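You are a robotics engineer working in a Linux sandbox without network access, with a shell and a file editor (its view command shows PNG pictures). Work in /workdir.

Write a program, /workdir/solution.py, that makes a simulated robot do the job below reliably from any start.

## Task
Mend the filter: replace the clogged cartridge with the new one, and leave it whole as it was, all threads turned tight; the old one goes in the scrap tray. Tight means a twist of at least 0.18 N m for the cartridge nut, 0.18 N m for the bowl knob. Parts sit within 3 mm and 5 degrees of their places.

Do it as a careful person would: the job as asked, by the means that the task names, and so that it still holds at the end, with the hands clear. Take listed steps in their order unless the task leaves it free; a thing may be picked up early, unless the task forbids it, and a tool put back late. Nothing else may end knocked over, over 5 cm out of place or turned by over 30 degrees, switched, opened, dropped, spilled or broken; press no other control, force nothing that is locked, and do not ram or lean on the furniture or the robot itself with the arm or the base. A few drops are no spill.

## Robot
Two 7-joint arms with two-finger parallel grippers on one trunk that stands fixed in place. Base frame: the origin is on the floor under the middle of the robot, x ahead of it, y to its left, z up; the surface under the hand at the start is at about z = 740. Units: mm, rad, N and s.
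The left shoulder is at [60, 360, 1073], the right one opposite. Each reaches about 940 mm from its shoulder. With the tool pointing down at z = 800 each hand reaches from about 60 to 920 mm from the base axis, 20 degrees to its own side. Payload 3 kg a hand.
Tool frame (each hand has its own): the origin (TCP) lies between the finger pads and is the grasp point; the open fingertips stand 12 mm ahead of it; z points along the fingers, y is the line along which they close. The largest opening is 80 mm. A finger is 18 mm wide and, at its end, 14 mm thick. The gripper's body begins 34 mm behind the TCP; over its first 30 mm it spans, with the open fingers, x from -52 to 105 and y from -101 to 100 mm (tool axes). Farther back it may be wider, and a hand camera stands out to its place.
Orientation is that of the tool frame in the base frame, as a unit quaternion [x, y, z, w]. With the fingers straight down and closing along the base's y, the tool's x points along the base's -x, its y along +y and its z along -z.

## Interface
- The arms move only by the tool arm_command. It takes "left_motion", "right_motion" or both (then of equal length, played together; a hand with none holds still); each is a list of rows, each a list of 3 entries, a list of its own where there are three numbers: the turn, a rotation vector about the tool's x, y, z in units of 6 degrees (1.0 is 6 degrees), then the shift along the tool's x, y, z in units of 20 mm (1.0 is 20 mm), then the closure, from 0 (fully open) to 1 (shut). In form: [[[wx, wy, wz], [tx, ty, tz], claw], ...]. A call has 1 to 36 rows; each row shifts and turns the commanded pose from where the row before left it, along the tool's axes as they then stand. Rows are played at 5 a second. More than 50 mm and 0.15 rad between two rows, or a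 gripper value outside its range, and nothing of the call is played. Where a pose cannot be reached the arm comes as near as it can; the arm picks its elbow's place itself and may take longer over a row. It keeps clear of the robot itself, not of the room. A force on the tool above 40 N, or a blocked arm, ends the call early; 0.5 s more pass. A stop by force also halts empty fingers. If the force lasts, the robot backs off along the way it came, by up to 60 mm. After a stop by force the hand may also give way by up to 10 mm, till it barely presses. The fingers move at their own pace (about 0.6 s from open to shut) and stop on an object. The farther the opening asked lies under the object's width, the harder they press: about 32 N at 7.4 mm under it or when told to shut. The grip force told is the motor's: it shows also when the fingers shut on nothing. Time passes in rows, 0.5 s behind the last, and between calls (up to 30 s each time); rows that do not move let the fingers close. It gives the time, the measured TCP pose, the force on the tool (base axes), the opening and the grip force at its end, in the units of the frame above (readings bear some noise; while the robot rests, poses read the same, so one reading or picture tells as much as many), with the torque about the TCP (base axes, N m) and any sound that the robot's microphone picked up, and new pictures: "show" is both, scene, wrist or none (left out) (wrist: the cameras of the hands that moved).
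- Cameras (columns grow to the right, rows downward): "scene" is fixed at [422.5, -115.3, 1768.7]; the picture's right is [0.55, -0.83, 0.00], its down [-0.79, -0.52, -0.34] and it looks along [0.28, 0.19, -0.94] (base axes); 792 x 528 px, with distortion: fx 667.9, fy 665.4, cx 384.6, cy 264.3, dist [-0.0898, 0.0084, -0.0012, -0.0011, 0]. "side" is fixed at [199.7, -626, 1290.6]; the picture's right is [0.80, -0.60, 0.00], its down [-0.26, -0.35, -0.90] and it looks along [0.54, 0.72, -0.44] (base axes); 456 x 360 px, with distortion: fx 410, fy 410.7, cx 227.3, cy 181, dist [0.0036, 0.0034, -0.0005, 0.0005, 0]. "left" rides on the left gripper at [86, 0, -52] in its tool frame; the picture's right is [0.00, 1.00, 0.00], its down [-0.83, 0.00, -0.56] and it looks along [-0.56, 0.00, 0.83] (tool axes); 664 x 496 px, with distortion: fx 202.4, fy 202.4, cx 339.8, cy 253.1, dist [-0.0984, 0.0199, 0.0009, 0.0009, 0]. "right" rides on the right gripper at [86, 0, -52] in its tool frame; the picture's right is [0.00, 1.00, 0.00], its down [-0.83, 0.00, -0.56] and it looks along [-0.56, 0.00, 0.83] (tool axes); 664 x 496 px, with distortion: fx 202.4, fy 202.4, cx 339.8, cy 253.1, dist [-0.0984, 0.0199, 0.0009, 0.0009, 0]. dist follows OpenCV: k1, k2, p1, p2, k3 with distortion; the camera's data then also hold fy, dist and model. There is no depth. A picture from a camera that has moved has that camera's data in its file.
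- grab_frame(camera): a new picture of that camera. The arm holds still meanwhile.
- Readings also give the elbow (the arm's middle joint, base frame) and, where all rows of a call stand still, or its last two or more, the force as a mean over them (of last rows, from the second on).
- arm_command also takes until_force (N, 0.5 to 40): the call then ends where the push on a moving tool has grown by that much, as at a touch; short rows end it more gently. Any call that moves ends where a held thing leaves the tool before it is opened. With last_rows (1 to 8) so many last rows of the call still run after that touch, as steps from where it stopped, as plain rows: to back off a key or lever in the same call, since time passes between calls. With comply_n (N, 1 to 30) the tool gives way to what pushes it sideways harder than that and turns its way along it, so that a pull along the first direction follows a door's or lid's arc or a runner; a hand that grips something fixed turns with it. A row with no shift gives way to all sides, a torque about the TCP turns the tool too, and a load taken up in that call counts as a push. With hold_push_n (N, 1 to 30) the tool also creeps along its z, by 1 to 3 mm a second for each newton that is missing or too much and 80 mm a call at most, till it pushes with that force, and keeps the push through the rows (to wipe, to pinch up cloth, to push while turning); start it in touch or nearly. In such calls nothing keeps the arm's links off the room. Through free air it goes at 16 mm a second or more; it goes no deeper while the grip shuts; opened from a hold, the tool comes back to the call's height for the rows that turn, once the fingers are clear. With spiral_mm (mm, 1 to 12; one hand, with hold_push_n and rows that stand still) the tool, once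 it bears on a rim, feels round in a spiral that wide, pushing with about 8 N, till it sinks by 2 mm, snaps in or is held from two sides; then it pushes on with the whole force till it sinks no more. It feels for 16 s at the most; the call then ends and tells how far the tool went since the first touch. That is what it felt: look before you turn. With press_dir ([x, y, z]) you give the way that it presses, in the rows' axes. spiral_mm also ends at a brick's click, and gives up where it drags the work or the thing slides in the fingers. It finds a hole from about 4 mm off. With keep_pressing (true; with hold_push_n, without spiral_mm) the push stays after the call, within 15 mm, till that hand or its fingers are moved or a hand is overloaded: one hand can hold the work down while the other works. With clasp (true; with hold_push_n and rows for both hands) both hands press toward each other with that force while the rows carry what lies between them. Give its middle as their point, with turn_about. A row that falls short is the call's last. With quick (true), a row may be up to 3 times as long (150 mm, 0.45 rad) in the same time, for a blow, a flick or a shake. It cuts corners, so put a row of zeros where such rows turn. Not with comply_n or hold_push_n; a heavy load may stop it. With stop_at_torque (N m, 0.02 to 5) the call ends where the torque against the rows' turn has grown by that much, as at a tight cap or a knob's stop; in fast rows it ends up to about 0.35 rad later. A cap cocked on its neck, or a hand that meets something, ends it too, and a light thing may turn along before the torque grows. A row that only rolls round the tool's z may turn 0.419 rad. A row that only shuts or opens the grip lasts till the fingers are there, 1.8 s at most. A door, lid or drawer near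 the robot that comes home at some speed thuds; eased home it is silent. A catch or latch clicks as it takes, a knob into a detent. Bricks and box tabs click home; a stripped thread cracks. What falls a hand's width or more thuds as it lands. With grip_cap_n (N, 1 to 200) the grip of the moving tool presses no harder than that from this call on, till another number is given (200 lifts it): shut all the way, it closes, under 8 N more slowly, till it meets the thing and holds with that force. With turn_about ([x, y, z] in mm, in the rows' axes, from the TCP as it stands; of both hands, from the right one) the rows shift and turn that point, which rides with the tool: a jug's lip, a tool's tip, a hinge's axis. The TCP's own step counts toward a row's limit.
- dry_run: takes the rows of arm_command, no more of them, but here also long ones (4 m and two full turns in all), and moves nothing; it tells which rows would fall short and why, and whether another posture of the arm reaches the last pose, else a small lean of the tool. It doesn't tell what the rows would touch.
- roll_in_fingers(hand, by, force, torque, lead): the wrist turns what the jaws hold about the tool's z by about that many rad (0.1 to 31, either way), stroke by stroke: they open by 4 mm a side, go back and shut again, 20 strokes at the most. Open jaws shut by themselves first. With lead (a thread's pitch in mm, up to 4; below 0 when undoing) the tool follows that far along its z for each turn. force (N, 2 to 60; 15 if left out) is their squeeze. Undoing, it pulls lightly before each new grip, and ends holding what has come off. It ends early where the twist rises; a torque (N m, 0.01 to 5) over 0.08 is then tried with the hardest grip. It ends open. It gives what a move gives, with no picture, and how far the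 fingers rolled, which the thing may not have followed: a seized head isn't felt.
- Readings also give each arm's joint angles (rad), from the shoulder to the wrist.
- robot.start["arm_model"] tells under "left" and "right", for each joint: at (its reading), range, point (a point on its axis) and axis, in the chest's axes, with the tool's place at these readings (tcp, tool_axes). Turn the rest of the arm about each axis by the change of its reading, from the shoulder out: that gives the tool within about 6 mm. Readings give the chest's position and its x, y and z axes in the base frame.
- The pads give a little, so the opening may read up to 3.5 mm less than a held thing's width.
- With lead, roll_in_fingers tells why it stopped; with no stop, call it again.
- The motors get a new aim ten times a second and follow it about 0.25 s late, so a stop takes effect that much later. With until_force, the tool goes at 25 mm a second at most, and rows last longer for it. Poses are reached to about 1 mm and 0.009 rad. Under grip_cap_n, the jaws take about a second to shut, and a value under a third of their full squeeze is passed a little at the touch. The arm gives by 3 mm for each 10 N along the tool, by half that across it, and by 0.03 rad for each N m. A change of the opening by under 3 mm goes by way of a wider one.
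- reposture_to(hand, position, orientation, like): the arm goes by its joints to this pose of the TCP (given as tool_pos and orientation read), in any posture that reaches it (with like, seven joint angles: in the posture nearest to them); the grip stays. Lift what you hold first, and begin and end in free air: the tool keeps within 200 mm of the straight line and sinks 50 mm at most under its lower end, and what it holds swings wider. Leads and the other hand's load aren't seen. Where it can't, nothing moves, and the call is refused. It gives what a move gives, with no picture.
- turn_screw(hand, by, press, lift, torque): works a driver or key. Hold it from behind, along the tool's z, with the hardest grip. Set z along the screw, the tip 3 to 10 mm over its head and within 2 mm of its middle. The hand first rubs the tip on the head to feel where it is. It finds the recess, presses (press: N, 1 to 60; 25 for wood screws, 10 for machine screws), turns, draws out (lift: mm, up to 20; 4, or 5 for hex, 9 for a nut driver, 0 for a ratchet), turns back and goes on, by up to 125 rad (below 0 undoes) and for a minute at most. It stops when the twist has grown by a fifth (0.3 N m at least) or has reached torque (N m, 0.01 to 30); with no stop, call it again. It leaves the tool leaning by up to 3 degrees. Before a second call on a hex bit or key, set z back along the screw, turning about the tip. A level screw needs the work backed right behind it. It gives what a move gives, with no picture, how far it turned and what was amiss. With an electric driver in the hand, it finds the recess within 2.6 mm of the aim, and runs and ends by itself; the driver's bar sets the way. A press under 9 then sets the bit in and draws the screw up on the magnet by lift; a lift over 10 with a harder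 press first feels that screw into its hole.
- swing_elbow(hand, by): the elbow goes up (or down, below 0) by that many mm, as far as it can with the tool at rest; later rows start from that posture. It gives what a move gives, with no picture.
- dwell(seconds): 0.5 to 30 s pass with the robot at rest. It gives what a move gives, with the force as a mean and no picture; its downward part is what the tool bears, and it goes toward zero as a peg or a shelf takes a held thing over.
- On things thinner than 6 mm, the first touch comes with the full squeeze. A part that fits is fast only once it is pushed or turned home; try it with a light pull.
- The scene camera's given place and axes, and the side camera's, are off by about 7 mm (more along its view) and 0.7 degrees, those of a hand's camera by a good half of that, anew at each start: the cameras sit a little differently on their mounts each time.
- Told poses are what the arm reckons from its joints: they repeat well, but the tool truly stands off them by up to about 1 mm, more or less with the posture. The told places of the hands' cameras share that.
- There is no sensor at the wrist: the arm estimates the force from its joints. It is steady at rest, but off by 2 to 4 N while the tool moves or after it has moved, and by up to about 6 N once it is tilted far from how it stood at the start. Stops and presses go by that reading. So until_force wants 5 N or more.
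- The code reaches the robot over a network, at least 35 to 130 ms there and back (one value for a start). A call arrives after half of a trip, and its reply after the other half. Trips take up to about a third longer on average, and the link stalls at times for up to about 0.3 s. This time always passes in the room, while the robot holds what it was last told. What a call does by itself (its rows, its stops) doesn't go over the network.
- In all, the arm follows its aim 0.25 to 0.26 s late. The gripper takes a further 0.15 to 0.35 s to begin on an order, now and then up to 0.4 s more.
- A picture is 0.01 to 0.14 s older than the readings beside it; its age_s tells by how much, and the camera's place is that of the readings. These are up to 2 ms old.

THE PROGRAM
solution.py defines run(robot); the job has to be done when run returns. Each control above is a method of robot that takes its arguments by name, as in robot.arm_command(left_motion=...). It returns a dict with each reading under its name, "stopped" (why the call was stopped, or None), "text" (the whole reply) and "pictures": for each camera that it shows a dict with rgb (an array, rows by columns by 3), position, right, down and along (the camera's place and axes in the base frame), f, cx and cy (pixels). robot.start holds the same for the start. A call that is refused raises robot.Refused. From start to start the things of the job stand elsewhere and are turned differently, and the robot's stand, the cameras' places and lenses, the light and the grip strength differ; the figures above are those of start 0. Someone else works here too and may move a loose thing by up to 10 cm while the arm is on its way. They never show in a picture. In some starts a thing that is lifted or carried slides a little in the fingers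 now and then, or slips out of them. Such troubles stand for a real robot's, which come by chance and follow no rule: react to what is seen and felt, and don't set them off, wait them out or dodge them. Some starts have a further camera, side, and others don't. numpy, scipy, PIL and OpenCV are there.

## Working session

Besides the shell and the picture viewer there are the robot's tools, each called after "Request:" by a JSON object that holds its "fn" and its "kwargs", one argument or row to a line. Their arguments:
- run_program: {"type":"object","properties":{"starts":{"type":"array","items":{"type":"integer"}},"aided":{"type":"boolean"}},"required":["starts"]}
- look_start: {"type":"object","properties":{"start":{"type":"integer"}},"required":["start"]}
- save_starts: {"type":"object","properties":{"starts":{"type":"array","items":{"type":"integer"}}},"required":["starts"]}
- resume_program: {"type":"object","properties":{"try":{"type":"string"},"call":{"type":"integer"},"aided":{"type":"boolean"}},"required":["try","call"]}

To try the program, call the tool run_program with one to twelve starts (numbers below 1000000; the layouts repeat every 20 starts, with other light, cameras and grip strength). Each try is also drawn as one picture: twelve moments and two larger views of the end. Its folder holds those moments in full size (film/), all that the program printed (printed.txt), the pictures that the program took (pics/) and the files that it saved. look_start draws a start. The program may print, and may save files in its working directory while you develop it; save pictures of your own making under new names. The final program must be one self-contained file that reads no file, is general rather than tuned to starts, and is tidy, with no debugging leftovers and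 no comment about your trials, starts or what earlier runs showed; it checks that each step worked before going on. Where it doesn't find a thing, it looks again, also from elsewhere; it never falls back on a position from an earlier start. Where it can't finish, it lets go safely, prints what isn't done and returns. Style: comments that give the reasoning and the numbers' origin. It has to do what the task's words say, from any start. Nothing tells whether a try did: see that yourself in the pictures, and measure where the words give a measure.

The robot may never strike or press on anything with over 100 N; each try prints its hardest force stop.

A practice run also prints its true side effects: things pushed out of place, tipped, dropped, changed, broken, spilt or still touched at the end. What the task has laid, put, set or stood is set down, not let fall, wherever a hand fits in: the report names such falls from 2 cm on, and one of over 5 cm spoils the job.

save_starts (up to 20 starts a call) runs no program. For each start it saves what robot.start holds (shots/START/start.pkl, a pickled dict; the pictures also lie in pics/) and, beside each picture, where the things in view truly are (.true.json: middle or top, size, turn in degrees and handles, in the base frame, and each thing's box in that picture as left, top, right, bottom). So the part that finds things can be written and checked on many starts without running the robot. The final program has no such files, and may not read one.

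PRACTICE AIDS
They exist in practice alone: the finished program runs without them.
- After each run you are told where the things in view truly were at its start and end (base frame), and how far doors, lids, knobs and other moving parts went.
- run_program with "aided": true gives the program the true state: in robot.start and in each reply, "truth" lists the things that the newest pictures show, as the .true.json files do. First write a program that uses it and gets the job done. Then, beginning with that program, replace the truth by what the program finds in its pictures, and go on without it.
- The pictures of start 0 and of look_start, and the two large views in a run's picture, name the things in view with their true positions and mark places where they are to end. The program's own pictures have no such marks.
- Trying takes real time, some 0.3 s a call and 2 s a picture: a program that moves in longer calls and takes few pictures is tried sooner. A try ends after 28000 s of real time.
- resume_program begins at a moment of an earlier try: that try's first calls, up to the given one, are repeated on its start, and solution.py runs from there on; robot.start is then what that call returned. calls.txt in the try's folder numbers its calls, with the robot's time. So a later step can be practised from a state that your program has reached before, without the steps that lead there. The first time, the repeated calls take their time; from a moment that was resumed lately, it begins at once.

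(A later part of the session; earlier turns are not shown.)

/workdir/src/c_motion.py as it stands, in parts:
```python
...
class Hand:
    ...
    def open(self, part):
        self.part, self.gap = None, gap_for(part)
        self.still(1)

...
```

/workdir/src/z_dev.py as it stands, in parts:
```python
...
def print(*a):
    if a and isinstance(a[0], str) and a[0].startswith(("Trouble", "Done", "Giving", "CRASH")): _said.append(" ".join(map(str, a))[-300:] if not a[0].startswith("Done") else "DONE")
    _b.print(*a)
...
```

Request:
{"fn": "run_program", "kwargs": {
  "starts": [0,1,2,5,7,9,10,12,13,17,18,19],
  "aided": true
}}

```text
start 0: the program ran to its end; ended at 1206 s after 472 calls; force stops 0; side effects: none; picture: runs/014_start0/film.png
truly, at the start (base frame, mm): new cartridge middle [702.0, 300.0, 766.0], turned 88.0 degrees; filter bowl middle [700.0, 20.0, 818.0], turned -90.0 degrees; cartridge nut middle [700.0, 20.0, 830.0], turned -90.0 degrees; bowl knob middle [700.0, 20.0, 879.0], turned -90.0 degrees; clogged cartridge middle [700.0, 20.0, 796.0], turned -90.0 degrees; scrap tray top [705.0, -260.0, 744.0], turned -90.0 degrees; scrap tray middle [705.0, -260.0, 757.0], turned -90.0 degrees; filter leaflet middle [957.0, -31.0, 873.0], turned -80.0 degrees
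truly, at the end (base frame, mm): new cartridge middle [700.0, 20.0, 796.0], turned 73.0 degrees; filter bowl middle [700.0, 20.0, 818.0], turned -93.0 degrees; cartridge nut middle [700.0, 20.0, 830.0], turned -66.0 degrees; bowl knob middle [700.0, 20.0, 879.0], turned 128.0 degrees; clogged cartridge middle [705.0, -258.0, 770.0], turned -95.0 degrees; scrap tray top [705.0, -260.0, 744.0], turned -90.0 degrees
                                                                                                                                                                                                                                                                                                                                                                                                                                                                                                                                                                                                                                                                                                                                                                                                                                                                                                                                                                                                                                                                                                                                                                                                                                                                                                                                                                                                                                                                                                                                                                                                                                                                                                                                                                                                                                                                                                                                                                                                                                                            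                                                                                                                                                                                                                                                                                                                                                                                                                                                          cpu 34 | Trouble: the clogged cartridge has slipped out of the fingers | DONE

start 1: the program ran to its end; ended at 1201 s after 331 calls; force stops 2, the hardest at 40 N; side effects: none; picture: runs/014_start1/film.png
truly, at the start (base frame, mm): new cartridge middle [595.0, 28.0, 766.0], turned -88.0 degrees; filter bowl middle [650.0, -80.0, 818.0], turned -90.0 degrees; cartridge nut middle [650.0, -80.0, 830.0], turned -90.0 degrees; bowl knob middle [650.0, -80.0, 879.0], turned -90.0 degrees; clogged cartridge middle [650.0, -80.0, 796.0], turned -90.0 degrees; scrap tray top [655.0, -360.0, 744.0], turned -90.0 degrees; scrap tray middle [655.0, -360.0, 757.0], turned -90.0 degrees
truly, at the end (base frame, mm): new cartridge middle [650.0, -79.0, 796.0], turned -1.0 degrees; filter bowl middle [651.0, -80.0, 818.0], turned -94.0 degrees; cartridge nut middle [650.0, -80.0, 830.0], turned 113.0 degrees; bowl knob middle [650.0, -80.0, 879.0], turned -157.0 degrees; clogged cartridge middle [656.0, -358.0, 770.0], turned -115.0 degrees; scrap tray top [655.0, -360.0, 744.0], turned -90.0 degrees; scrap tray middle [655.0, -360.0, 757.0], turned -90.0 degrees
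                                                                                                                                                                                                                                                                                                                                                                                                                                                                                                                                                                                                                                                                                                                                                                                                                                                                                                                                                                                                                                                                                                                                                                                                                                                                                                                                                                                                                                                                                                                                                                                                                                                                                                                                                                                                                                                                                                                                                                                                                                                                                                                                                                                                                                                                                                                                                                                                                                                         cpu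 45 | Trouble: the bowl knob has slipped out of the fingers | Trouble: the fingers met something on the way to the new cartridge | DONE

start 2: the program ran to its end; ended at 1201 s after 361 calls; force stops 0; side effects: none; picture: runs/014_start2/film.png
truly, at the start (base frame, mm): new cartridge middle [699.0, 123.0, 766.0], turned -84.0 degrees; filter bowl middle [650.0, -80.0, 818.0], turned -90.0 degrees; cartridge nut middle [650.0, -80.0, 830.0], turned -90.0 degrees; bowl knob middle [650.0, -80.0, 879.0], turned -90.0 degrees; clogged cartridge middle [650.0, -80.0, 796.0], turned -90.0 degrees; scrap tray top [655.0, -360.0, 744.0], turned -90.0 degrees; scrap tray middle [655.0, -360.0, 757.0], turned -90.0 degrees
truly, at the end (base frame, mm): new cartridge middle [651.0, -80.0, 796.0], turned -73.0 degrees; filter bowl middle [651.0, -80.0, 818.0], turned -106.0 degrees; cartridge nut middle [650.0, -80.0, 830.0], turned 123.0 degrees; bowl knob middle [650.0, -80.0, 879.0], turned 122.0 degrees; clogged cartridge middle [656.0, -358.0, 770.0], turned -160.0 degrees; scrap tray top [655.0, -360.0, 744.0], turned -90.0 degrees; scrap tray middle [655.0, -360.0, 757.0], turned -90.0 degrees
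                                                                                                                                                                                                                                                                                                                                                                                                                                                                                                                                                                                                                                                                                                                                                                                                                                                                                                                                                                                                                                                                                                                                                                                                                                                                                                                                                                                                                                                                                                                                                                                                                                                                                                                                                                                                                                                                                                                                                                                                                                                                                                                                                                                                                                                                                 cpu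 51 | Trouble: the clogged cartridge has slipped out of the fingers | Trouble: the clogged cartridge has slipped out of the fingers | Trouble: the filter bowl has slipped out of the fingers | Trouble: the filter bowl has slipped out of the fingers | Trouble: the filter bowl is not where it stood | DONE

start 5: the program ran to its end; ended at 1160 s after 305 calls; force stops 0; side effects: none; picture: runs/014_start5/film.png
truly, at the start (base frame, mm): new cartridge middle [649.0, 105.0, 766.0], turned -140.0 degrees; filter bowl middle [700.0, -80.0, 818.0], turned -90.0 degrees; cartridge nut middle [700.0, -80.0, 830.0], turned -90.0 degrees; bowl knob middle [700.0, -80.0, 879.0], turned -90.0 degrees; clogged cartridge middle [700.0, -80.0, 796.0], turned -90.0 degrees; scrap tray top [705.0, -360.0, 744.0], turned -90.0 degrees; scrap tray middle [705.0, -360.0, 757.0], turned -90.0 degrees
truly, at the end (base frame, mm): new cartridge middle [701.0, -80.0, 796.0], turned -136.0 degrees; filter bowl middle [700.0, -79.0, 818.0], turned -95.0 degrees; cartridge nut middle [700.0, -80.0, 830.0], turned -50.0 degrees; bowl knob middle [700.0, -80.0, 879.0], turned 121.0 degrees; clogged cartridge middle [708.0, -359.0, 770.0], turned -113.0 degrees; scrap tray top [705.0, -360.0, 744.0], turned -90.0 degrees
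                                                                                                                                                                                                                                                                                                                                                                                                                                                                                                                                                                                                                                                                                                                                                                                                                                                                                                                                                                                                                                                                                                                                                                                                                                                                                                                                                                                                                                                                                                                                                                                                                                                                                                                                                                                                                                                                                                                                                                                                                                                                                                                                                                                                                                                                                                                                                                                                                                                                         cpu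 35 | Trouble: the new cartridge is not where it stood | Trouble: the filter bowl has slipped out of the fingers | DONE

start 7: the program ran to its end; ended at 1150 s after 292 calls; force stops 0; side effects: none; picture: runs/014_start7/film.png
truly, at the start (base frame, mm): new cartridge middle [763.0, 67.0, 766.0], turned -159.0 degrees; filter bowl middle [700.0, -80.0, 818.0], turned -90.0 degrees; cartridge nut middle [700.0, -80.0, 830.0], turned -90.0 degrees; bowl knob middle [700.0, -80.0, 879.0], turned -90.0 degrees; clogged cartridge middle [700.0, -80.0, 796.0], turned -90.0 degrees; scrap tray top [705.0, -360.0, 744.0], turned -90.0 degrees
truly, at the end (base frame, mm): new cartridge middle [701.0, -80.0, 796.0], turned -80.0 degrees; filter bowl middle [701.0, -79.0, 818.0], turned -90.0 degrees; cartridge nut middle [700.0, -80.0, 830.0], turned 109.0 degrees; bowl knob middle [700.0, -80.0, 879.0], turned 123.0 degrees; clogged cartridge middle [707.0, -359.0, 770.0], turned -114.0 degrees; scrap tray top [705.0, -360.0, 744.0], turned -90.0 degrees
                                                                                                                                                                                                                                                                                                                                                                                                                                                                                                                                                                                                                                                                                                                                                                                                                                                                                                                                                                                                                                                                                                                                                                                                                                                                                                                                        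                                                                                                                                                                                                                                                                                                                                                                                                                                                                                                                                                                                                                                                                                                                                                                                                                                                                                                                                                                                                                                                                                                                                                                                  cpu 35 | Trouble: the cartridge nut has slipped out of the fingers | DONE

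start 9: the program ran to its end; ended at 581 s after 584 calls; force stops 0; side effects: none; picture: runs/014_start9/film.png
truly, at the start (base frame, mm): new cartridge middle [515.0, 290.0, 766.0], turned -89.0 degrees; filter bowl middle [550.0, 70.0, 818.0], turned -90.0 degrees; cartridge nut middle [550.0, 70.0, 830.0], turned -90.0 degrees; bowl knob middle [550.0, 70.0, 879.0], turned -90.0 degrees; clogged cartridge middle [550.0, 70.0, 796.0], turned -90.0 degrees; scrap tray top [555.0, -210.0, 744.0], turned -90.0 degrees; scrap tray middle [555.0, -210.0, 757.0], turned -90.0 degrees; filter leaflet middle [804.0, -9.0, 873.0], turned -97.0 degrees
truly, at the end (base frame, mm): new cartridge middle [515.0, 290.0, 766.0], turned -89.0 degrees; filter bowl middle [381.0, -29.0, 788.0], turned -92.0 degrees; cartridge nut middle [550.0, 70.0, 836.0], turned 166.0 degrees; bowl knob middle [455.0, -99.0, 753.0], turned 168.0 degrees; clogged cartridge middle [550.0, 70.0, 796.0], turned -90.0 degrees; scrap tray top [555.0, -210.0, 744.0], turned -90.0 degrees; scrap tray middle [555.0, -210.0, 757.0], turned -90.0 degrees
                                                                                                                                                                                                                                                                                                                                                                                                                                                                                                                                                                                                                                                                                                                                                                                                                                                                                                                                                                                                                                                                                                                                                                                                                                                                        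                                                                                                                                                                                                                                                                                                                                                                                                                                                                                                                                                                                      cpu 12 | ouble: the right hand has no room or reach for the cartridge nut | Trouble: the right hand has no room or reach for the cartridge nut | Trouble: the right hand has no room or reach for the cartridge nut | Trouble: the right hand has no room or reach for the cartridge nut | Trouble: the right hand has no room or reach for the cartridge nut | Trouble: the right hand has no room or reach for the cartridge nut | Trouble: the right hand has no room or reach for the cartridge nut | Giving up: 8 tries with the cartridge nut have failed.  Not done: take off the cartridge nut, scrap the clogged cartridge, put on the new cartridge, put on the cartridge nut, put on the filter bowl, put on the bowl knob

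start 10: the program ran to its end; ended at 1367 s after 413 calls; force stops 0; side effects: none; picture: runs/014_start10/film.png
truly, at the start (base frame, mm): new cartridge middle [595.0, 359.0, 766.0], turned 100.0 degrees; filter bowl middle [650.0, 20.0, 818.0], turned -90.0 degrees; cartridge nut middle [650.0, 20.0, 830.0], turned -90.0 degrees; bowl knob middle [650.0, 20.0, 879.0], turned -90.0 degrees; clogged cartridge middle [650.0, 20.0, 796.0], turned -90.0 degrees; scrap tray top [655.0, -260.0, 744.0], turned -90.0 degrees; scrap tray middle [655.0, -260.0, 757.0], turned -90.0 degrees
truly, at the end (base frame, mm): new cartridge middle [651.0, 21.0, 796.0], turned 103.0 degrees; filter bowl middle [649.0, 20.0, 818.0], turned -86.0 degrees; cartridge nut middle [650.0, 20.0, 830.0], turned -41.0 degrees; bowl knob middle [650.0, 20.0, 879.0], turned 27.0 degrees; clogged cartridge middle [653.0, -260.0, 770.0], turned -65.0 degrees; scrap tray top [655.0, -260.0, 744.0], turned -90.0 degrees; scrap tray middle [655.0, -260.0, 757.0], turned -90.0 degrees
                                                                                                                                                                                                                                                                                                                                                                                                                                                                                                                                                                                                                                                                                                                                                                                                                                                                                                                                                                                                                                                                                                                                                                                                                                                                                                                                         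                                                                                                                                                                                                                                                                                                                                                                                                                                                                                                                                                                                                                                                                                                                                                                                                                                                                                                                                                 cpu 84 | Trouble: the bowl knob has slipped out of the fingers | Trouble: the fingers met something on the way to the bowl knob | Trouble: the bowl knob is not where it stood | Trouble: the bowl knob has slipped out of the fingers | Trouble: the cartridge nut has slipped out of the fingers | DONE

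start 12: the program ran to its end; ended at 1107 s after 263 calls; force stops 1, the hardest at 40 N; side effects: none; picture: runs/014_start12/film.png
truly, at the start (base frame, mm): new cartridge middle [649.0, 87.0, 766.0], turned 129.0 degrees; filter bowl middle [550.0, -30.0, 818.0], turned -90.0 degrees; cartridge nut middle [550.0, -30.0, 830.0], turned -90.0 degrees; bowl knob middle [550.0, -30.0, 879.0], turned -90.0 degrees; clogged cartridge middle [550.0, -30.0, 796.0], turned -90.0 degrees; scrap tray top [555.0, -310.0, 744.0], turned -90.0 degrees; scrap tray middle [555.0, -310.0, 757.0], turned -90.0 degrees
truly, at the end (base frame, mm): new cartridge middle [549.0, -30.0, 796.0], turned -166.0 degrees; filter bowl middle [549.0, -30.0, 818.0], turned -90.0 degrees; cartridge nut middle [550.0, -30.0, 830.0], turned -33.0 degrees; bowl knob middle [550.0, -30.0, 879.0], turned 147.0 degrees; clogged cartridge middle [553.0, -308.0, 770.0], turned -118.0 degrees; scrap tray top [555.0, -310.0, 744.0], turned -90.0 degrees; scrap tray middle [555.0, -310.0, 757.0], turned -90.0 degrees
                                                                                                                                                                                                                                                                                                                                                                                                                                                                                                                                                                                                                                                                                                                                                                                                                                                                                                                                                                                                                                                                                                                                                                                                                                                                                                          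                                                                                                                                                                                                                                                                                                                                                                                                                                                                                                                                                                                                                                                                                                                                                                                                                                                                                                                                                                                                                                                                                                                                                                                                                                                                            cpu 26 | DONE

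start 13: the program ran to its end; ended at 756 s after 252 calls; force stops 1, the hardest at 40 N; side effects: none; picture: runs/014_start13/film.png
truly, at the start (base frame, mm): new cartridge middle [462.0, -31.0, 766.0], turned 83.0 degrees; filter bowl middle [550.0, -80.0, 818.0], turned -90.0 degrees; cartridge nut middle [550.0, -80.0, 830.0], turned -90.0 degrees; bowl knob middle [550.0, -80.0, 879.0], turned -90.0 degrees; clogged cartridge middle [550.0, -80.0, 796.0], turned -90.0 degrees; scrap tray top [555.0, -360.0, 744.0], turned -90.0 degrees; scrap tray middle [555.0, -360.0, 757.0], turned -90.0 degrees
truly, at the end (base frame, mm): new cartridge middle [462.0, -31.0, 766.0], turned 83.0 degrees; filter bowl middle [353.0, -218.0, 788.0], turned -88.0 degrees; cartridge nut middle [492.0, 107.0, 748.0], turned 148.0 degrees; bowl knob middle [446.0, -245.0, 753.0], turned 159.0 degrees; clogged cartridge middle [556.0, -357.0, 770.0], turned -115.0 degrees; scrap tray top [555.0, -360.0, 744.0], turned -90.0 degrees; scrap tray middle [555.0, -360.0, 757.0], turned -90.0 degrees
                                                                                                                                                                                                                                                                                                                                                                                                                                                                                                                                                                                                                                                                                                                                                                                                                                                                                                                                                                                                                                                                                                                                                                                                                                                                                                           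                                                                                                                                                                                                                                                                                                                                                                                                                                                                                                                                                   cpu 65 | he fingers | Trouble: something has come in the way to the new cartridge | Trouble: the right hand was stopped on its way | Trouble: the fingers met something on the way to the new cartridge | Trouble: the fingers met something on the way to the new cartridge | Trouble: the fingers met something on the way to the new cartridge | Trouble: the fingers met something on the way to the new cartridge | Trouble: the fingers met something on the way to the new cartridge | Trouble: the fingers met something on the way to the new cartridge | Giving up: 8 tries with the new cartridge have failed.  Not done: put on the new cartridge, put on the cartridge nut, put on the filter bowl, put on the bowl knob

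start 17: the program ran to its end; ended at 914 s after 411 calls; force stops 0; side effects: none; picture: runs/014_start17/film.png
truly, at the start (base frame, mm): new cartridge middle [738.0, 132.0, 766.0], turned 106.0 degrees; filter bowl middle [700.0, 20.0, 818.0], turned -90.0 degrees; cartridge nut middle [700.0, 20.0, 830.0], turned -90.0 degrees; bowl knob middle [700.0, 20.0, 879.0], turned -90.0 degrees; clogged cartridge middle [700.0, 20.0, 796.0], turned -90.0 degrees; scrap tray top [705.0, -260.0, 744.0], turned -90.0 degrees; scrap tray middle [705.0, -260.0, 757.0], turned -90.0 degrees
truly, at the end (base frame, mm): new cartridge middle [738.0, 132.0, 766.0], turned 106.0 degrees; filter bowl middle [533.0, -83.0, 788.0], turned -90.0 degrees; cartridge nut middle [527.0, 134.0, 748.0], turned -36.0 degrees; bowl knob middle [609.0, -152.0, 753.0], turned 146.0 degrees; clogged cartridge middle [708.0, -260.0, 770.0], turned -100.0 degrees; scrap tray top [705.0, -260.0, 744.0], turned -90.0 degrees
                                                                                                                                                                                                                                                                                                                                                                                                                                                                                                                                                                                                                                                                                                                                                                                                                                                                                                                                                                                                                                                                                                                                                                                                                                                                                                                                                                                                   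                                                                                                                                                                                                                                                                                                                                                                                                                                                           cpu 57 | : something has come in the way to the new cartridge | Trouble: the fingers met something on the way to the new cartridge | Trouble: the fingers met something on the way to the new cartridge | Trouble: the fingers met something on the way to the new cartridge | Trouble: the fingers met something on the way to the new cartridge | Trouble: the fingers met something on the way to the new cartridge | Trouble: the fingers met something on the way to the new cartridge | Trouble: the fingers met something on the way to the new cartridge | Giving up: 8 tries with the new cartridge have failed.  Not done: put on the new cartridge, put on the cartridge nut, put on the filter bowl, put on the bowl knob

start 18: the program ran to its end; ended at 659 s after 168 calls; force stops 0; side effects: none; picture: runs/014_start18/film.png
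truly, at the start (base frame, mm): new cartridge middle [551.0, 126.0, 766.0], turned 43.0 degrees; filter bowl middle [700.0, 70.0, 818.0], turned -90.0 degrees; cartridge nut middle [700.0, 70.0, 830.0], turned -90.0 degrees; bowl knob middle [700.0, 70.0, 879.0], turned -90.0 degrees; clogged cartridge middle [700.0, 70.0, 796.0], turned -90.0 degrees; scrap tray top [705.0, -210.0, 744.0], turned -90.0 degrees; scrap tray middle [705.0, -210.0, 757.0], turned -90.0 degrees
truly, at the end (base frame, mm): new cartridge middle [551.0, 126.0, 766.0], turned 43.0 degrees; filter bowl middle [518.0, -70.0, 788.0], turned -89.0 degrees; cartridge nut middle [584.0, -278.0, 748.0], turned 148.0 degrees; bowl knob middle [602.0, -99.0, 753.0], turned 152.0 degrees; clogged cartridge middle [707.0, -210.0, 770.0], turned -82.0 degrees; scrap tray top [705.0, -210.0, 744.0], turned -90.0 degrees; scrap tray middle [705.0, -210.0, 757.0], turned -90.0 degrees
                                                                                                                                                                                                                                                                                                                                                                                                                                                                                                                                                                                                                                                                                                                                                                                                                                                                                                                                                                                                                                                                                                                                                                                                                                                                                                                                                                                                                                                                                  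                                                                                                                                                                                                                                                                                                                                                                                                                               cpu 31 | Trouble: the fingers met something on the way to the new cartridge | Trouble: the fingers met something on the way to the new cartridge | Trouble: the fingers met something on the way to the new cartridge | Trouble: the right hand cannot reach [551. 127. 942.] | Trouble: the right hand cannot reach [551. 127. 942.] | Trouble: the right hand cannot reach [551. 127. 942.] | Trouble: the right hand cannot reach [551. 127. 942.] | Trouble: the right hand cannot reach [551. 127. 942.] | Giving up: 8 tries with the new cartridge have failed.  Not done: put on the new cartridge, put on the cartridge nut, put on the filter bowl, put on the bowl knob

start 19: the program ran to its end; ended at 1390 s after 627 calls; force stops 0; side effects: none; picture: runs/014_start19/film.png
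truly, at the start (base frame, mm): new cartridge middle [756.0, 216.0, 766.0], turned -157.0 degrees; filter bowl middle [700.0, 20.0, 818.0], turned -90.0 degrees; cartridge nut middle [700.0, 20.0, 830.0], turned -90.0 degrees; bowl knob middle [700.0, 20.0, 879.0], turned -90.0 degrees; clogged cartridge middle [700.0, 20.0, 796.0], turned -90.0 degrees; scrap tray top [705.0, -260.0, 744.0], turned -90.0 degrees; scrap tray middle [705.0, -260.0, 757.0], turned -90.0 degrees
truly, at the end (base frame, mm): new cartridge middle [700.0, 21.0, 796.0], turned 178.0 degrees; filter bowl middle [701.0, 20.0, 818.0], turned -90.0 degrees; cartridge nut middle [700.0, 20.0, 830.0], turned -129.0 degrees; bowl knob middle [700.0, 20.0, 879.0], turned 49.0 degrees; clogged cartridge middle [707.0, -258.0, 770.0], turned -100.0 degrees; scrap tray top [705.0, -260.0, 744.0], turned -90.0 degrees
                                                                                                                                                                                                                                                                                                                                                                                                                                                                                                                                                                                                                                                                                                                                                                                                                                                                                                                                                                                                                                                                                                                                                                                                                                                                                                                                                                                                                                                                                                                                                   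                                                                                                                                                                                                                                                                                                                                                                                                                                                                                                                                                                                                                                                                                                                                                                                                                                                                cpu 69 | Trouble: the bowl knob has slipped out of the fingers | Trouble: the new cartridge is not where it stood | Trouble: the right hand cannot reach [481. 248. 942.] | DONE
```

```bash
cd /workdir && cat > tr.sh <<'E'
#!/bin/bash
# tr.sh run pattern before after max
grep -v -E '^[0-9]+ grab_frame' runs/$1/printed.txt | sed -E 's/ arm_ / /; s/ Mz \S+//; s/\(right hand\)//; s/; the commanded pose is now the measured one//; s/ +/ /g; s/\.0([],])/\1/g; s/\(None, 0, array\(\[0., 0., 1.\]\)\)//g; s/array//g' | grep -E -m${5:-1} -B${3:-5} -A${4:-5} "$2" | cut -c1-${W:-230}
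E
chmod +x tr.sh; ./tr.sh 014_start13 "Trouble.*way" 12 45
```

```text
126 [558.4] [17, 7] r p [556.1, -358.8, 785.9] yl -1.80 0.696 F [0.1, 0.6, 1.9] op 53.9 30.3 q67 [0.744, 0.576] stopped in row 15 : TOUCH
 T: clogged cartridge [556, -357, 770] yaw -115.0 tilt 0 rel [-0.1, 1.8, -15.9]
127 [559.6] [1] r p [556.1, -358.8, 785.8] yl -1.80 0.695 F [0.4, 1.1, 1.7] op 79.8 0.0 q67 [0.744, 0.576] 
128 [560.9] [3] r p [555.7, -358.3, 818] yl -1.80 0.695 F [-0.1, 2.3, -1.2] op 79.8 0.0 q67 [0.768, 0.644] 
 ## confirm clogged cartridge [ 556.73 -356.98 744. ] [0.4 1.2 0. ] 0.87
130 [563.3] [9] r p [555.8, -358.1, 917.4] yl -1.80 0.695 F [-1.1, 1.4, -0.7] op 79.8 0.0 q67 [0.871, 0.867] 
131 [566.9] [15] r p [556, -358.2, 941.5] yl 0.00 -0.002 F [-0.9, -0.1, 0.6] op 79.8 0.0 q67 [0.709, 0.007] 
132 [567.6] [1] r p [556.1, -358.2, 942.1] yl -0.00 -0.002 F [-0.3, 0.4, 1.1] op 79.8 0.2 q67 [0.712, 0.01] 
 ## stance right new cartridge -1.1 0.7 3.84 0.94
135 [572.5] [12] r p [455.2, -28.8, 924.1] yl -1.11 0.704 F [0.4, 0.6, 1.4] op 79.8 0.0 q67 [0.855, 0.932] 
136 [573.3] [1] r p [454.6, -30.3, 922.9] yl -1.11 0.705 F [0.6, 0.4, 1.8] op 79.8 0.1 q67 [0.855, 0.925] 
 ## confirm new cartridge [461.6 -31.2 740. ] [ 7.6 -1.4 0. ] 0.92
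Trouble: something has come in the way to the new cartridge
138 [577.7] [11] r p [461.9, -31.3, 942.6] yl 0.01 0.004 F [-0.9, 0.4, 0.9] op 79.8 0.0 q67 [0.74, 0.712] 
139 [578.4] [1] r p [461.7, -31, 941.5] yl -0.01 -0.006 F [0, 0.6, 1.4] op 79.8 0.0 q67 [0.728, 0.73] 
 ## spot new cartridge (([550.77, -80.51, 764.8 ]), 0.29, ([0., 0., 1.])) (([462.8, -32.2, 740. ]), 0.83, ([0., 0., 1.])) (([ 238.6, -189.6, 767.3]), 0.02, ([1., 0., 0.])) (([ 567.8, -388.8, 744. ]), 0.47, ([0., 0., 1.])) (([ 591.
 ## stance right new cartridge -0.02 0 0.02 25.08
142 [585.2] [10] r p [463.1, -31.4, 832.2] yl -0.01 -0.004 F [-0.4, 0.5, 0.6] op 79.8 0.1 q67 [0.471, 0.82] 
 ## spot new cartridge (([550.77, -80.51, 768.4 ]), 0.35, ([0., 0., 1.])) (([462.6, -32.2, 740. ]), 0.76, ([0., 0., 1.])) (([495.5 , -15.23, 767.3 ]), 0.5, ([-0.5 , -0.87, 0. ]))  
 ## stance right new cartridge -1.22 0.7 4.02 0.02
145 [588.8] [8] r p [463, -32, 917.2] yl -0.01 0.004 F [0, -0.2, 0] op 79.8 0.0 q67 [0.681, 0.747] 
146 [591.6] [11] r p [462.8, -31.9, 921.6] yl -1.22 0.704 F [0.9, 1.4, 1] op 79.8 0.1 q67 [0.784, 0.96] 
147 [592.3] [1] r p [462.6, -31.9, 921.6] yl -1.22 0.701 F [0.5, 1, 0.6] op 79.8 0.0 q67 [0.785, 0.962] 
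 ## confirm new cartridge [461.6 -30.8 740. ] [-1. 1.4 0. ] 0.93
149 [596.5] [9] r p [462, -30.6, 816.6] yl -1.22 0.695 F [0.8, 0.7, 0.6] op 79.8 0.0 q67 [0.609, 0.735] stops so far: 1, the hardest at 40 N | stopped in row 9 : the force on the tool passed its limit at 40 N (the readings are fro
Trouble: the right hand was stopped on its way
150 [598.8] [9] r p [462.5, -31.4, 918.5] yl -1.22 0.700 F [0.5, 1.3, 0.9] op 79.8 0.0 q67 [0.778, 0.956] stops so far: 1, the hardest at 40 N
151 [601.6] [11] r p [462.2, -30.7, 942.2] yl 0.01 0.008 F [-1, 0.2, 0.2] op 79.8 0.3 q67 [0.74, 0.707] stops so far: 1, the hardest at 40 N
152 [602.3] [1] r p [462.1, -30.7, 942.1] yl -0.00 -0.002 F [-1.4, 0.2, 0.8] op 79.8 0.0 q67 [0.73, 0.723] stops so far: 1, the hardest at 40 N
 ## spot new cartridge (([550.77, -80.51, 764.8 ]), 0.29, ([0., 0., 1.])) (([462.8, -31.8, 740. ]), 0.85, ([0., 0., 1.])) (([ 235.8, -168.8, 767.3]), 0.02, ([1., 0., 0.])) (([ 568.2, -388.8, 744. ]), 0.48, ([0., 0., 1.])) (([ 590.
 ## stance right new cartridge -0.02 0 0.02 25.02
155 [608] [10] r p [462.9, -31.8, 832.6] yl -0.02 0.000 F [-1.1, 0.8, 1.9] op 79.8 0.0 q67 [0.482, 0.833] stops so far: 1, the hardest at 40 N
 ## spot new cartridge (([550.77, -80.51, 768.6 ]), 0.34, ([0., 0., 1.])) (([463.2, -31.8, 740. ]), 0.75, ([0., 0., 1.])) (([491.6 , -13.37, 767.3 ]), 0.5, ([-0.26, -0.97, 0. ]))  
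 ## stance right new cartridge -1.22 0.7 4.02 0.02
158 [611.7] [8] r p [463, -32.5, 917.8] yl -0.02 0.000 F [-0.9, 1.1, -0.4] op 79.8 0.1 q67 [0.674, 0.754] stops so far: 1, the hardest at 40 N
159 [614.5] [11] r p [463.1, -32.3, 921.3] yl -1.22 0.697 F [0.6, 0.6, 1.1] op 79.8 0.0 q67 [0.784, 0.969] stops so far: 1, the hardest at 40 N
160 [615.2] [1] r p [463.2, -31.8, 922.7] yl -1.22 0.706 F [0, 0, 0.6] op 79.8 0.1 q67 [0.789, 0.96] stops so far: 1, the hardest at 40 N
 ## confirm new cartridge [461.4 -30.6 740. ] [-1.8 1.2 0. ] 0.93
162 [619.4] [10] r p [461.6, -30, 814.1] yl -1.21 0.694 F [0.6, 2.3, 3] op 79.8 0.0 q67 [0.604, 0.74] stops so far: 1, the hardest at 40 N
 ## confirm new cartridge [463. -31. 740.] [ 1.6 -0.4 0. ] 0.7
164 [620.2] [1] r p [461.5, -29.9, 814.2] yl -1.21 0.693 F [-2.7, 4, 3.1] op 79.8 0.1 q67 [0.606, 0.744] stops so far: 1, the hardest at 40 N
 ## confirm new cartridge [462.6 -30.8 740. ] [-0.4 0.2 0. ] 0.71
166 [621.2] [7, 7] r p [462.5, -30, 813.6] yl -1.21 0.687 F [-1.6, 4, 2.9] op 79.8 0.1 q67 [0.599, 0.738] stops so far: 1, the hardest at 40 N | stopped in row 2 : TOUCH
167 [622.3] [7, 7] r p [462.9, -30.4, 813.3] yl -1.22 0.681 F [-0.8, 4.3, 2.4] op 79.8 0.1 q67 [0.592, 0.744] stops so far: 1, the hardest at 40 N | stopped in row 3 : TOUCH
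Trouble: the fingers met something on the way to the new cartridge
168 [624.7] [9] r p [465.4, -33.3, 917.5] yl -1.23 0.704 F [0.2, 1, 0.1] op 79.8 0.1 q67 [0.782, 0.963] stops so far: 1, the hardest at 40 N
169 [627.4] [11] r p [464, -32.4, 941.8] yl -0.00 0.014 F [0.1, 0.4, 0.5] op 79.8 0.1 q67 [0.74, 0.696] stops so far: 1, the hardest at 40 N
170 [628.2] [1] r p [463.6, -31.6, 941.7] yl -0.00 0.006 F [-0.3, 0.3, 1.1] op 79.8 0.1 q67 [0.731, 0.707] stops so far: 1, the hardest at 40 N
 ## spot new cartridge (([550.77, -80.51, 764.8 ]), 0.28, ([0., 0., 1.])) (([463., -32., 740.]), 0.84, ([0., 0., 1.])) (([236.6, 1.4, 767.3]), 0.02, ([1., 0., 0.])) (([ 568.6, -388.8, 744. ]), 0.47, ([0., 0., 1.])) (([ 591.37, -37
 ## stance right new cartridge -0.02 0 0.02 24.86
173 [634.5] [10] r p [462.8, -31.6, 831.8] yl -0.02 0.006 F [-0.6, 1.7, 0.8] op 79.8 0.0 q67 [0.487, 0.829] stops so far: 1, the hardest at 40 N
 ## spot new cartridge (([550.77, -80.51, 768.8 ]), 0.35, ([0., 0., 1.])) (([463.2, -31.8, 740. ]), 0.76, ([0., 0., 1.])) (([492. , -13.17, 767.3 ]), 0.49, ([-0.26, -0.97, 0. ]))  
 ## stance right new cartridge -1.22 0.7 4.02 0.02
176 [637.8] [8] r p [462.7, -32.5, 917.7] yl -0.02 0.006 F [0.1, -0.2, 0.6] op 79.8 0.0 q67 [0.681, 0.749] stops so far: 1, the hardest at 40 N
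177 [640.5] [11] r p [463.9, -33.2, 922.1] yl -1.22 0.705 F [0.4, 0.2, 0.9] op 79.8 0.0 q67 [0.784, 0.955] stops so far: 1, the hardest at 40 N
178 [641.3] [1] r p [463.6, -31.5, 922.1] yl -1.21 0.703 F [1.3, 0, 0.2] op 79.8 0.1 q67 [0.787, 0.955] stops so far: 1, the hardest at 40 N
 ## confirm new cartridge [461.6 -30.6 740. ] [-1.6 1.2 0. ] 0.93
180 [645.4] [10] r p [461.2, -30, 813.8] yl -1.21 0.695 F [0.4, 2.2, 2] op 79.8 0.0 q67 [0.611, 0.745] stops so far: 1, the hardest at 40 N
```

View /workdir/runs/014_start13/film.png

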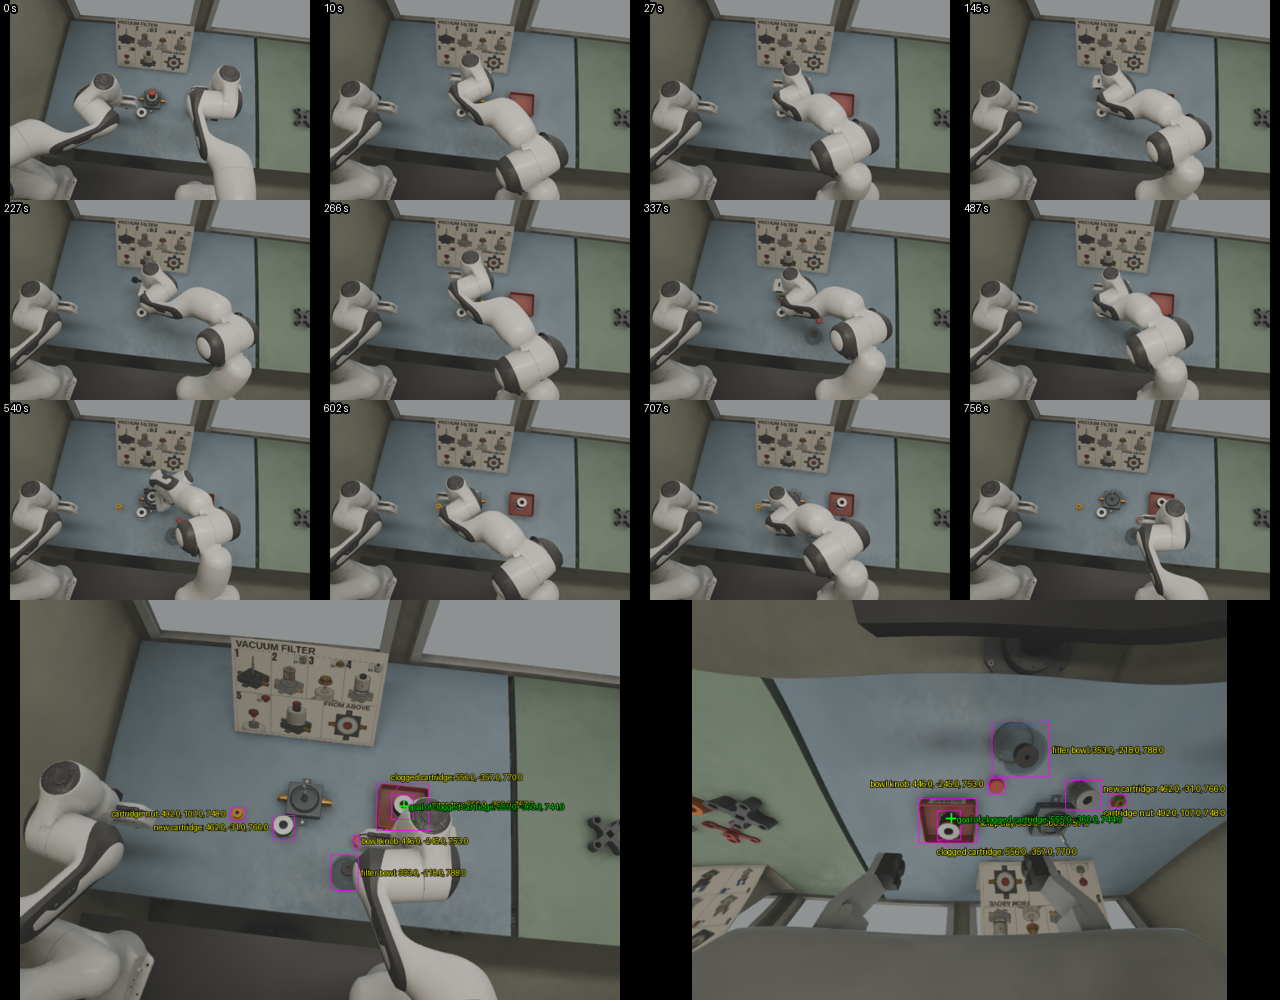

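```bash
cd /workdir && export W=190; for s in 17 18 1; do echo == $s; ./tr.sh 014_start$s "Trouble.*fingers met.*new" 11 0 | grep -v confirm; done; echo; ./tr.sh 014_start18 "cannot reach" 3 3; ./tr.sh 014_start19 "cannot reach" 5 5;  echo == 9; ./tr.sh 014_start9 "Trouble" 3 12; echo == 12;  ./tr.sh 014_start12 "stops so far" 4 4
```

```text
== 17
157 [625.6] [8] r p [733.1, 131.3, 832.1] yl 2.63 0.696 F [1.8, 0.6, -0.6] op 80.2 0.0 q67 [1.182, -1.407] 
 ## spot new cartridge (([699.71, 20.96, 769.2 ]), 0.24, ([0., 0., 1.])) (([738., 132., 740.]), 0.89, ([0., 0., 1.])) (([720.7 , 151.77, 767.3 ]), 0.45, ([ 0.5 , -0.87, 0. ]))  
 ## stance right new cartridge 3.53 0.7 3.81 2.27
162 [629.4] [8] r p [733.3, 131.7, 918] yl 2.63 0.697 F [3, 1, -0.4] op 80.2 0.1 q67 [1.271, -1.45] 
163 [631.6] [7] r p [738, 132, 923.1] yl -2.76 0.702 F [2, -0.2, -0.3] op 80.2 0.0 q67 [0.581, -2.077] 
164 [632.5] [1] r p [738.5, 132.1, 922.2] yl -2.76 0.699 F [3.4, 0.6, -1.1] op 80.2 0.1 q67 [0.579, -2.082] 
166 [636.8] [10] r p [738.5, 132, 814.2] yl -2.76 0.699 F [1.8, -0.1, -2] op 80.2 0.2 q67 [0.492, -1.974] 
168 [638.1] [7, 7] r p [738.4, 132.5, 811.8] yl -2.76 0.694 F [2.7, 1.6, -0.9] op 80.2 0.0 q67 [0.49, -1.981] stopped in row 3 : TOUCH
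169 [639.2] [6, 7] r p [738.4, 132.5, 811.5] yl -2.76 0.694 F [3.1, 1.9, 0.3] op 80.2 0.0 q67 [0.49, -1.981] stopped in row 2 : TOUCH
Trouble: the fingers met something on the way to the new cartridge
== 18
118 [556.5] [1] r p [707.1, -208.8, 942] yl -0.00 -0.000 F [0.1, 1.2, -0.1] op 79.5 0.0 q67 [0.934, 0.337] 
 ## stance right new cartridge 4.18 0.7 1.82 16.3
121 [565.4] [33] r p [553.3, 134.7, 923.4] yl -2.10 0.701 F [1.9, 0.3, -1.5] op 79.5 0.1 q67 [0.113, -2.503] 
122 [566.2] [1] r p [553.6, 134.3, 923.1] yl -2.10 0.702 F [2, 1.6, -0.6] op 79.5 0.1 q67 [0.11, -2.494] 
124 [570.5] [10] r p [551.5, 127.7, 814.5] yl -2.10 0.707 F [2.3, -0.6, 0] op 79.5 0.1 q67 [0.038, -1.96] 
126 [572.5] [7, 7] r p [554.4, 128.8, 799.4] yl -2.10 0.709 F [1.6, 0.9, -0.7] op 79.5 0.1 q67 [0.051, -1.929] the right forearm leant on something, up to 44 N | hardest press of base, trunk
 T: filter bowl [507, -76, 788] yaw -91.0 tilt 0
127 [573.6] [4, 7] r p [556.3, 131.4, 801.1] yl -2.10 0.721 F [2.2, -0.7, 0.5] op 79.5 0.0 q67 [0.054, -1.909] the right forearm leant on something, up to 48 N | hardest press of base, trunk
 T: filter bowl [511, -74, 788] yaw -91.0 tilt 0
Trouble: the fingers met something on the way to the new cartridge
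== 1
161 [638.3] [1] r p [656.4, -358.2, 942.3] yl -0.00 0.000 F [-1.8, 1.1, 1.7] op 80.0 0.1 q67 [0.82, -0.009] 
 ## stance right new cartridge -1.27 0.7 3.19 7.44
164 [642.9] [14] r p [589.2, 31.6, 920.6] yl -1.27 0.693 F [-2.9, 2.9, -0.5] op 80.0 0.0 q67 [0.826, 1.176] 
165 [643.7] [1] r p [589.2, 31.7, 921] yl -1.27 0.701 F [-2.1, 3, -0.2] op 80.0 0.1 q67 [0.834, 1.173] 
167 [647.7] [9] r p [594.4, 29, 814.8] yl -1.27 0.701 F [-2.6, 1.7, 2] op 80.0 0.1 q67 [0.717, 1.033] 
169 [649.7] [7, 7] r p [594.1, 29.1, 793] yl -1.27 0.693 F [-2.1, 1.2, 1.6] op 80.0 0.1 q67 [0.679, 1.011] stops so far: 1, the hardest at 40 N | stopped in row 7 : the force on the tool pas
170 [650.8] [3, 7] r p [593.1, 30.4, 790.3] yl -1.27 0.685 F [-3.7, 0.5, 0.4] op 80.0 0.1 q67 [0.672, 1.005] stops so far: 2, the hardest at 40 N | stopped in row 3 : the force on the tool p
171 [651.9] [2, 7] r p [593.7, 30.1, 786.7] yl -1.28 0.675 F [-3.6, 0.1, 0.2] op 80.0 0.1 q67 [0.649, 1.007] stops so far: 2, the hardest at 40 N | stopped in row 2 : TOUCH
172 [652.9] [2, 7] r p [593.3, 31.2, 790.9] yl -1.27 0.693 F [-4, 3.2, 1.3] op 80.0 0.0 q67 [0.682, 1.011] stops so far: 2, the hardest at 40 N | stopped in row 2 : TOUCH
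Trouble: the fingers met something on the way to the new cartridge

Trouble: the fingers met something on the way to the new cartridge
160 [651.6] [11] r p [553.6, 128.8, 916.7] yl -2.10 0.716 F [1.5, 0.3, -1] op 79.5 0.0 q67 [-0.438, -1.442] hardest press of base, trunk or arm so far: 45 N | stops so far: 6
161 [653.7] [33] r p [553.5, 128.4, 921.3] yl -2.74 0.608 F [1.9, -0.3, -0.2] op 79.5 0.1 q67 [-0.567, 0.335] right hand out of reach, approached as far as the arm can: row 6 (row 6: joint 5
Trouble: the right hand cannot reach [551. 127. 942.]
162 [654.5] [28] r p [553.2, 128, 921.1] yl -2.75 0.607 F [2.1, 0.8, 0.3] op 79.5 0.1 q67 [-0.571, 0.347] right hand out of reach, approached as far as the arm can: row 1 (row 1: joint 5, 6 
Trouble: the right hand cannot reach [551. 127. 942.]
163 [655.3] [28] r p [553.1, 127.3, 922.4] yl -2.76 0.608 F [2.7, -2.3, -0.3] op 79.5 0.0 q67 [-0.574, 0.358] right hand out of reach, approached as far as the arm can: row 1 (row 1: joint 5
 ## confirm new cartridge [494.43 263.57 740. ] [ 1.8 -1.2 0. ] 0.47
Trouble: the new cartridge is not where it stood
390 [848.4] [10] l p [496.5, 262, 931.7] yl -0.02 -0.002 F [2.7, 2.8, 0.4] op 79.6 0.1 q67 [0.651, 0.192] el [118.1, 344, 1394] 
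391 [850.6] [8] l p [359.6, 319.8, 1040.5] yl -0.00 0.000 F [3.4, 2.1, 1.8] op 79.6 0.0 q67 [1.08, 0.108] el [-103, 371, 1356.1] 
392 [855] [20] r p [472.9, 213.7, 948.8] yl -0.00 0.002 F [-1.9, -0.9, -1.4] op 80.0 0.0 q67 [1.091, 1.201] right hand out of reach, approached as far as the arm can: row 19 (row 19: the arm
Trouble: the right hand cannot reach [481. 248. 942.]
393 [857.4] [2] r p [482, 247.2, 942.4] yl 0.00 -0.002 F [0, -2.5, -0.8] op 80.0 0.0 q67 [1.6, 1.45] 
394 [858.2] [1] r p [481.2, 248.6, 942.5] yl 0.01 -0.004 F [-2.1, -1.4, -0.1] op 80.0 0.1 q67 [1.618, 1.452] 
 ## spot new cartridge (([699.74, 19.84, 767. ]), 0.42, ([0., 0., 1.])) (([495.4, 262. , 740. ]), 0.72, ([0., 0., 1.])) (([383. , 115.4, 767.3]), 0.45, ([-1., 0., 0.])) (([ 694.8, -231.2, 74
 ## stance right new cartridge -0.94 0.7 2.68 68.51
454 [871.7] [10] r p [494.6, 263, 917.1] yl -0.94 0.705 F [-0.5, 0.7, 0.7] op 80.0 0.0 q67 [0.937, 2.033] 
== 9
 T: cartridge nut [549, 70, 909] yaw 166.0 tilt 0
 ## hold cartridge nut same 0.79 fit 0.78 0 [-0.4 -0.01 0.2 ] [548.87 70.16 901.6 ]
 T: cartridge nut [550, 70, 909] yaw 166.0 tilt 0
Trouble: the right hand has no room or reach for the cartridge nut
Trouble: the right hand has no room or reach for the cartridge nut
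Trouble: the right hand has no room or reach for the cartridge nut
Trouble: the right hand has no room or reach for the cartridge nut
Trouble: the right hand has no room or reach for the cartridge nut
Trouble: the right hand has no room or reach for the cartridge nut
Trouble: the right hand has no room or reach for the cartridge nut
Trouble: the right hand has no room or reach for the cartridge nut
Giving up: 8 tries with the cartridge nut have failed. Not done: take off the cartridge nut, scrap the clogged cartridge, put on the new cartridge, put on the cartridge nut, put on the filte
524 [559.6] [1] l p [360.5, 319.9, 1039.6] yl 0.00 -0.000 F [-0.9, 0.3, -0.5] op 80.0 0.1 q67 [1.077, 0.105] el [-102.1, 370.9, 1355.9] 
580 [572.1] [36, 7] r p [550.5, 69.9, 845] yl 0.02 0.004 F [-0.4, -0.4, 0.4] op 27.8 31.9 q67 [0.728, 0.73] stopped in row 26 : TOUCH
 T: cartridge nut [550, 70, 836] yaw 166.0 tilt 0 rel [-0.5, 0.1, -9]
581 [573.4] [33, 7] r p [550.5, 69.9, 845] yl 0.02 0.004 F [-0.7, 0, 0.6] op 27.8 32.1 q67 [0.728, 0.73] stopped in row 3 : TOUCH
== 12
 ## turns cartridge nut 6.0 the twist at the wrist rose to the torque asked for
174 [832.2] [2] r p [549.5, -30.2, 860.4] yl 0.59 0.001 F [-1, 0.7, -2.2] op 54.2 0.0 q67 [0.644, -0.005] 
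 ## on stud cartridge nut -0.25 0.79
176 [833.2] [1] r p [550.5, -30.5, 860.3] yl 0.59 0.001 F [-1.4, -0.7, -0.6] op 54.2 0.2 q67 [0.644, -0.005] 
177 [834.8] [4, 7] r p [549.9, -30.6, 843.2] yl 0.59 0.001 F [-0.8, -1.7, 0.1] op 54.2 0.0 q67 [0.611, -0.005] stops so far: 1, the hardest at 40 N | stopped in row 4 : the force on the tool
178 [835.6] [1] r p [549.8, -30.5, 843.1] yl 0.55 0.001 F [-0.8, -1.7, 0.5] op 54.2 0.0 q67 [0.611, 0.033] stops so far: 1, the hardest at 40 N
179 [836.4] [1] r p [549.9, -30.7, 843.1] yl 0.52 0.003 F [-1.5, -0.4, -0.1] op 54.2 0.0 q67 [0.611, 0.063] stops so far: 1, the hardest at 40 N
180 [837.2] [1] r p [550.1, -30.8, 843.3] yl 0.48 -0.006 F [1.2, -0.2, -0.7] op 54.2 0.1 q67 [0.6, 0.105] stops so far: 1, the hardest at 40 N
181 [838] [1] r p [549.5, -30.4, 843.1] yl 0.43 0.005 F [-0.1, -0.1, 0.8] op 54.2 0.0 q67 [0.614, 0.154] stops so far: 1, the hardest at 40 N
```

```bash
cd /workdir && python3 - <<'E'
import pickle,numpy as np
np.set_printoptions(precision=3,suppress=True,linewidth=200)
s=pickle.load(open('shots/0/start.pkl','rb'))
m=s['arm_model']['right']
for k,v in m.items(): print(k,np.array(v).tolist())
E
grep -E "^(121|126|160|161) " runs/014_start18/printed.txt | cut -c1-520; grep -E "^392 " runs/014_start19/printed.txt | cut -c1-520; ls runs/014_start18/film
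```

```text
at [0.14207, 0.18989, 0.08308, 1.82003, -0.01745, 1.1322, 0.23091]
range [[-2.86234, 2.86234], [-1.72788, 1.72788], [-2.86234, 2.86234], [0.10472, 3.03687], [-2.86234, 2.86234], [-0.57596, 3.12414], [-3.64774, 2.07694]]
point [[60.0, -360.0, 0.0], [60.0, -360.0, 0.0], [119.0, -351.6, 310.3], [198.0, -333.3, 294.8], [570.9, -247.1, 206.5], [570.9, -247.1, 206.5], [656.6, -227.0, 99.5]]
axis [[0.0, 0.0, 1.0], [-0.1416, 0.9899, 0.0], [0.1868, 0.0267, 0.982], [-0.2218, 0.975, 0.0157], [0.8814, 0.2073, -0.4244], [-0.229, 0.9734, -0.0001], [0.0003, 0.0, -1.0]]
slides [False, False, False, False, False, False, False]
tcp [656.6, -227.0, -0.5]
tool_axes [[-1.0, 0.0, -0.0003], [0.0, 1.0, 0.0], [0.0003, 0.0, -1.0]]
121 [565.4] arm_ [33] r p [553.3, 134.7, 923.4] yl -2.10 0.701 F [1.9, 0.3, -1.5] Mz 0.27 op 79.5 0.1 q67 [0.113, -2.503] 
126 [572.5] arm_ [7, 7.0] r p [554.4, 128.8, 799.4] yl -2.10 0.709 F [1.6, 0.9, -0.7] Mz 0.1 op 79.5 0.1 q67 [0.051, -1.929] the right forearm leant on something, up to 44 N | hardest press of base, trunk or arm so far: 43 N | stops so far: 1 | stopped in row 7 (right hand): the arm was blocked (forearm on something outside); the commanded pose is now the measured one
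160 [651.6] arm_ [11] r p [553.6, 128.8, 916.7] yl -2.10 0.716 F [1.5, 0.3, -1.0] Mz 0.11 op 79.5 0.0 q67 [-0.438, -1.442] hardest press of base, trunk or arm so far: 45 N | stops so far: 6
161 [653.7] arm_ [33] r p [553.5, 128.4, 921.3] yl -2.74 0.608 F [1.9, -0.3, -0.2] Mz 0.06 op 79.5 0.1 q67 [-0.567, 0.335] right hand out of reach, approached as far as the arm can: row 6 (row 6: joint 5, 6 at its end (1 is at the shoulder); short by 0.0 mm and 0.122 rad) | hardest press of base, trunk or arm so far: 45 N | stops so far: 6
392 [855.0] arm_ [20] r p [472.9, 213.7, 948.8] yl -0.00 0.002 F [-1.9, -0.9, -1.4] Mz -0.2 op 80.0 0.0 q67 [1.091, 1.201] right hand out of reach, approached as far as the arm can: row 19 (row 19: the arm would meet the other arm; short by 7.0 mm and 0.0 rad)
00_0s.png
01_5s.png
02_17s.png
03_84s.png
04_209s.png
05_240s.png
06_269s.png
07_341s.png
08_462s.png
09_549s.png
10_621s.png
11_659s.png
```

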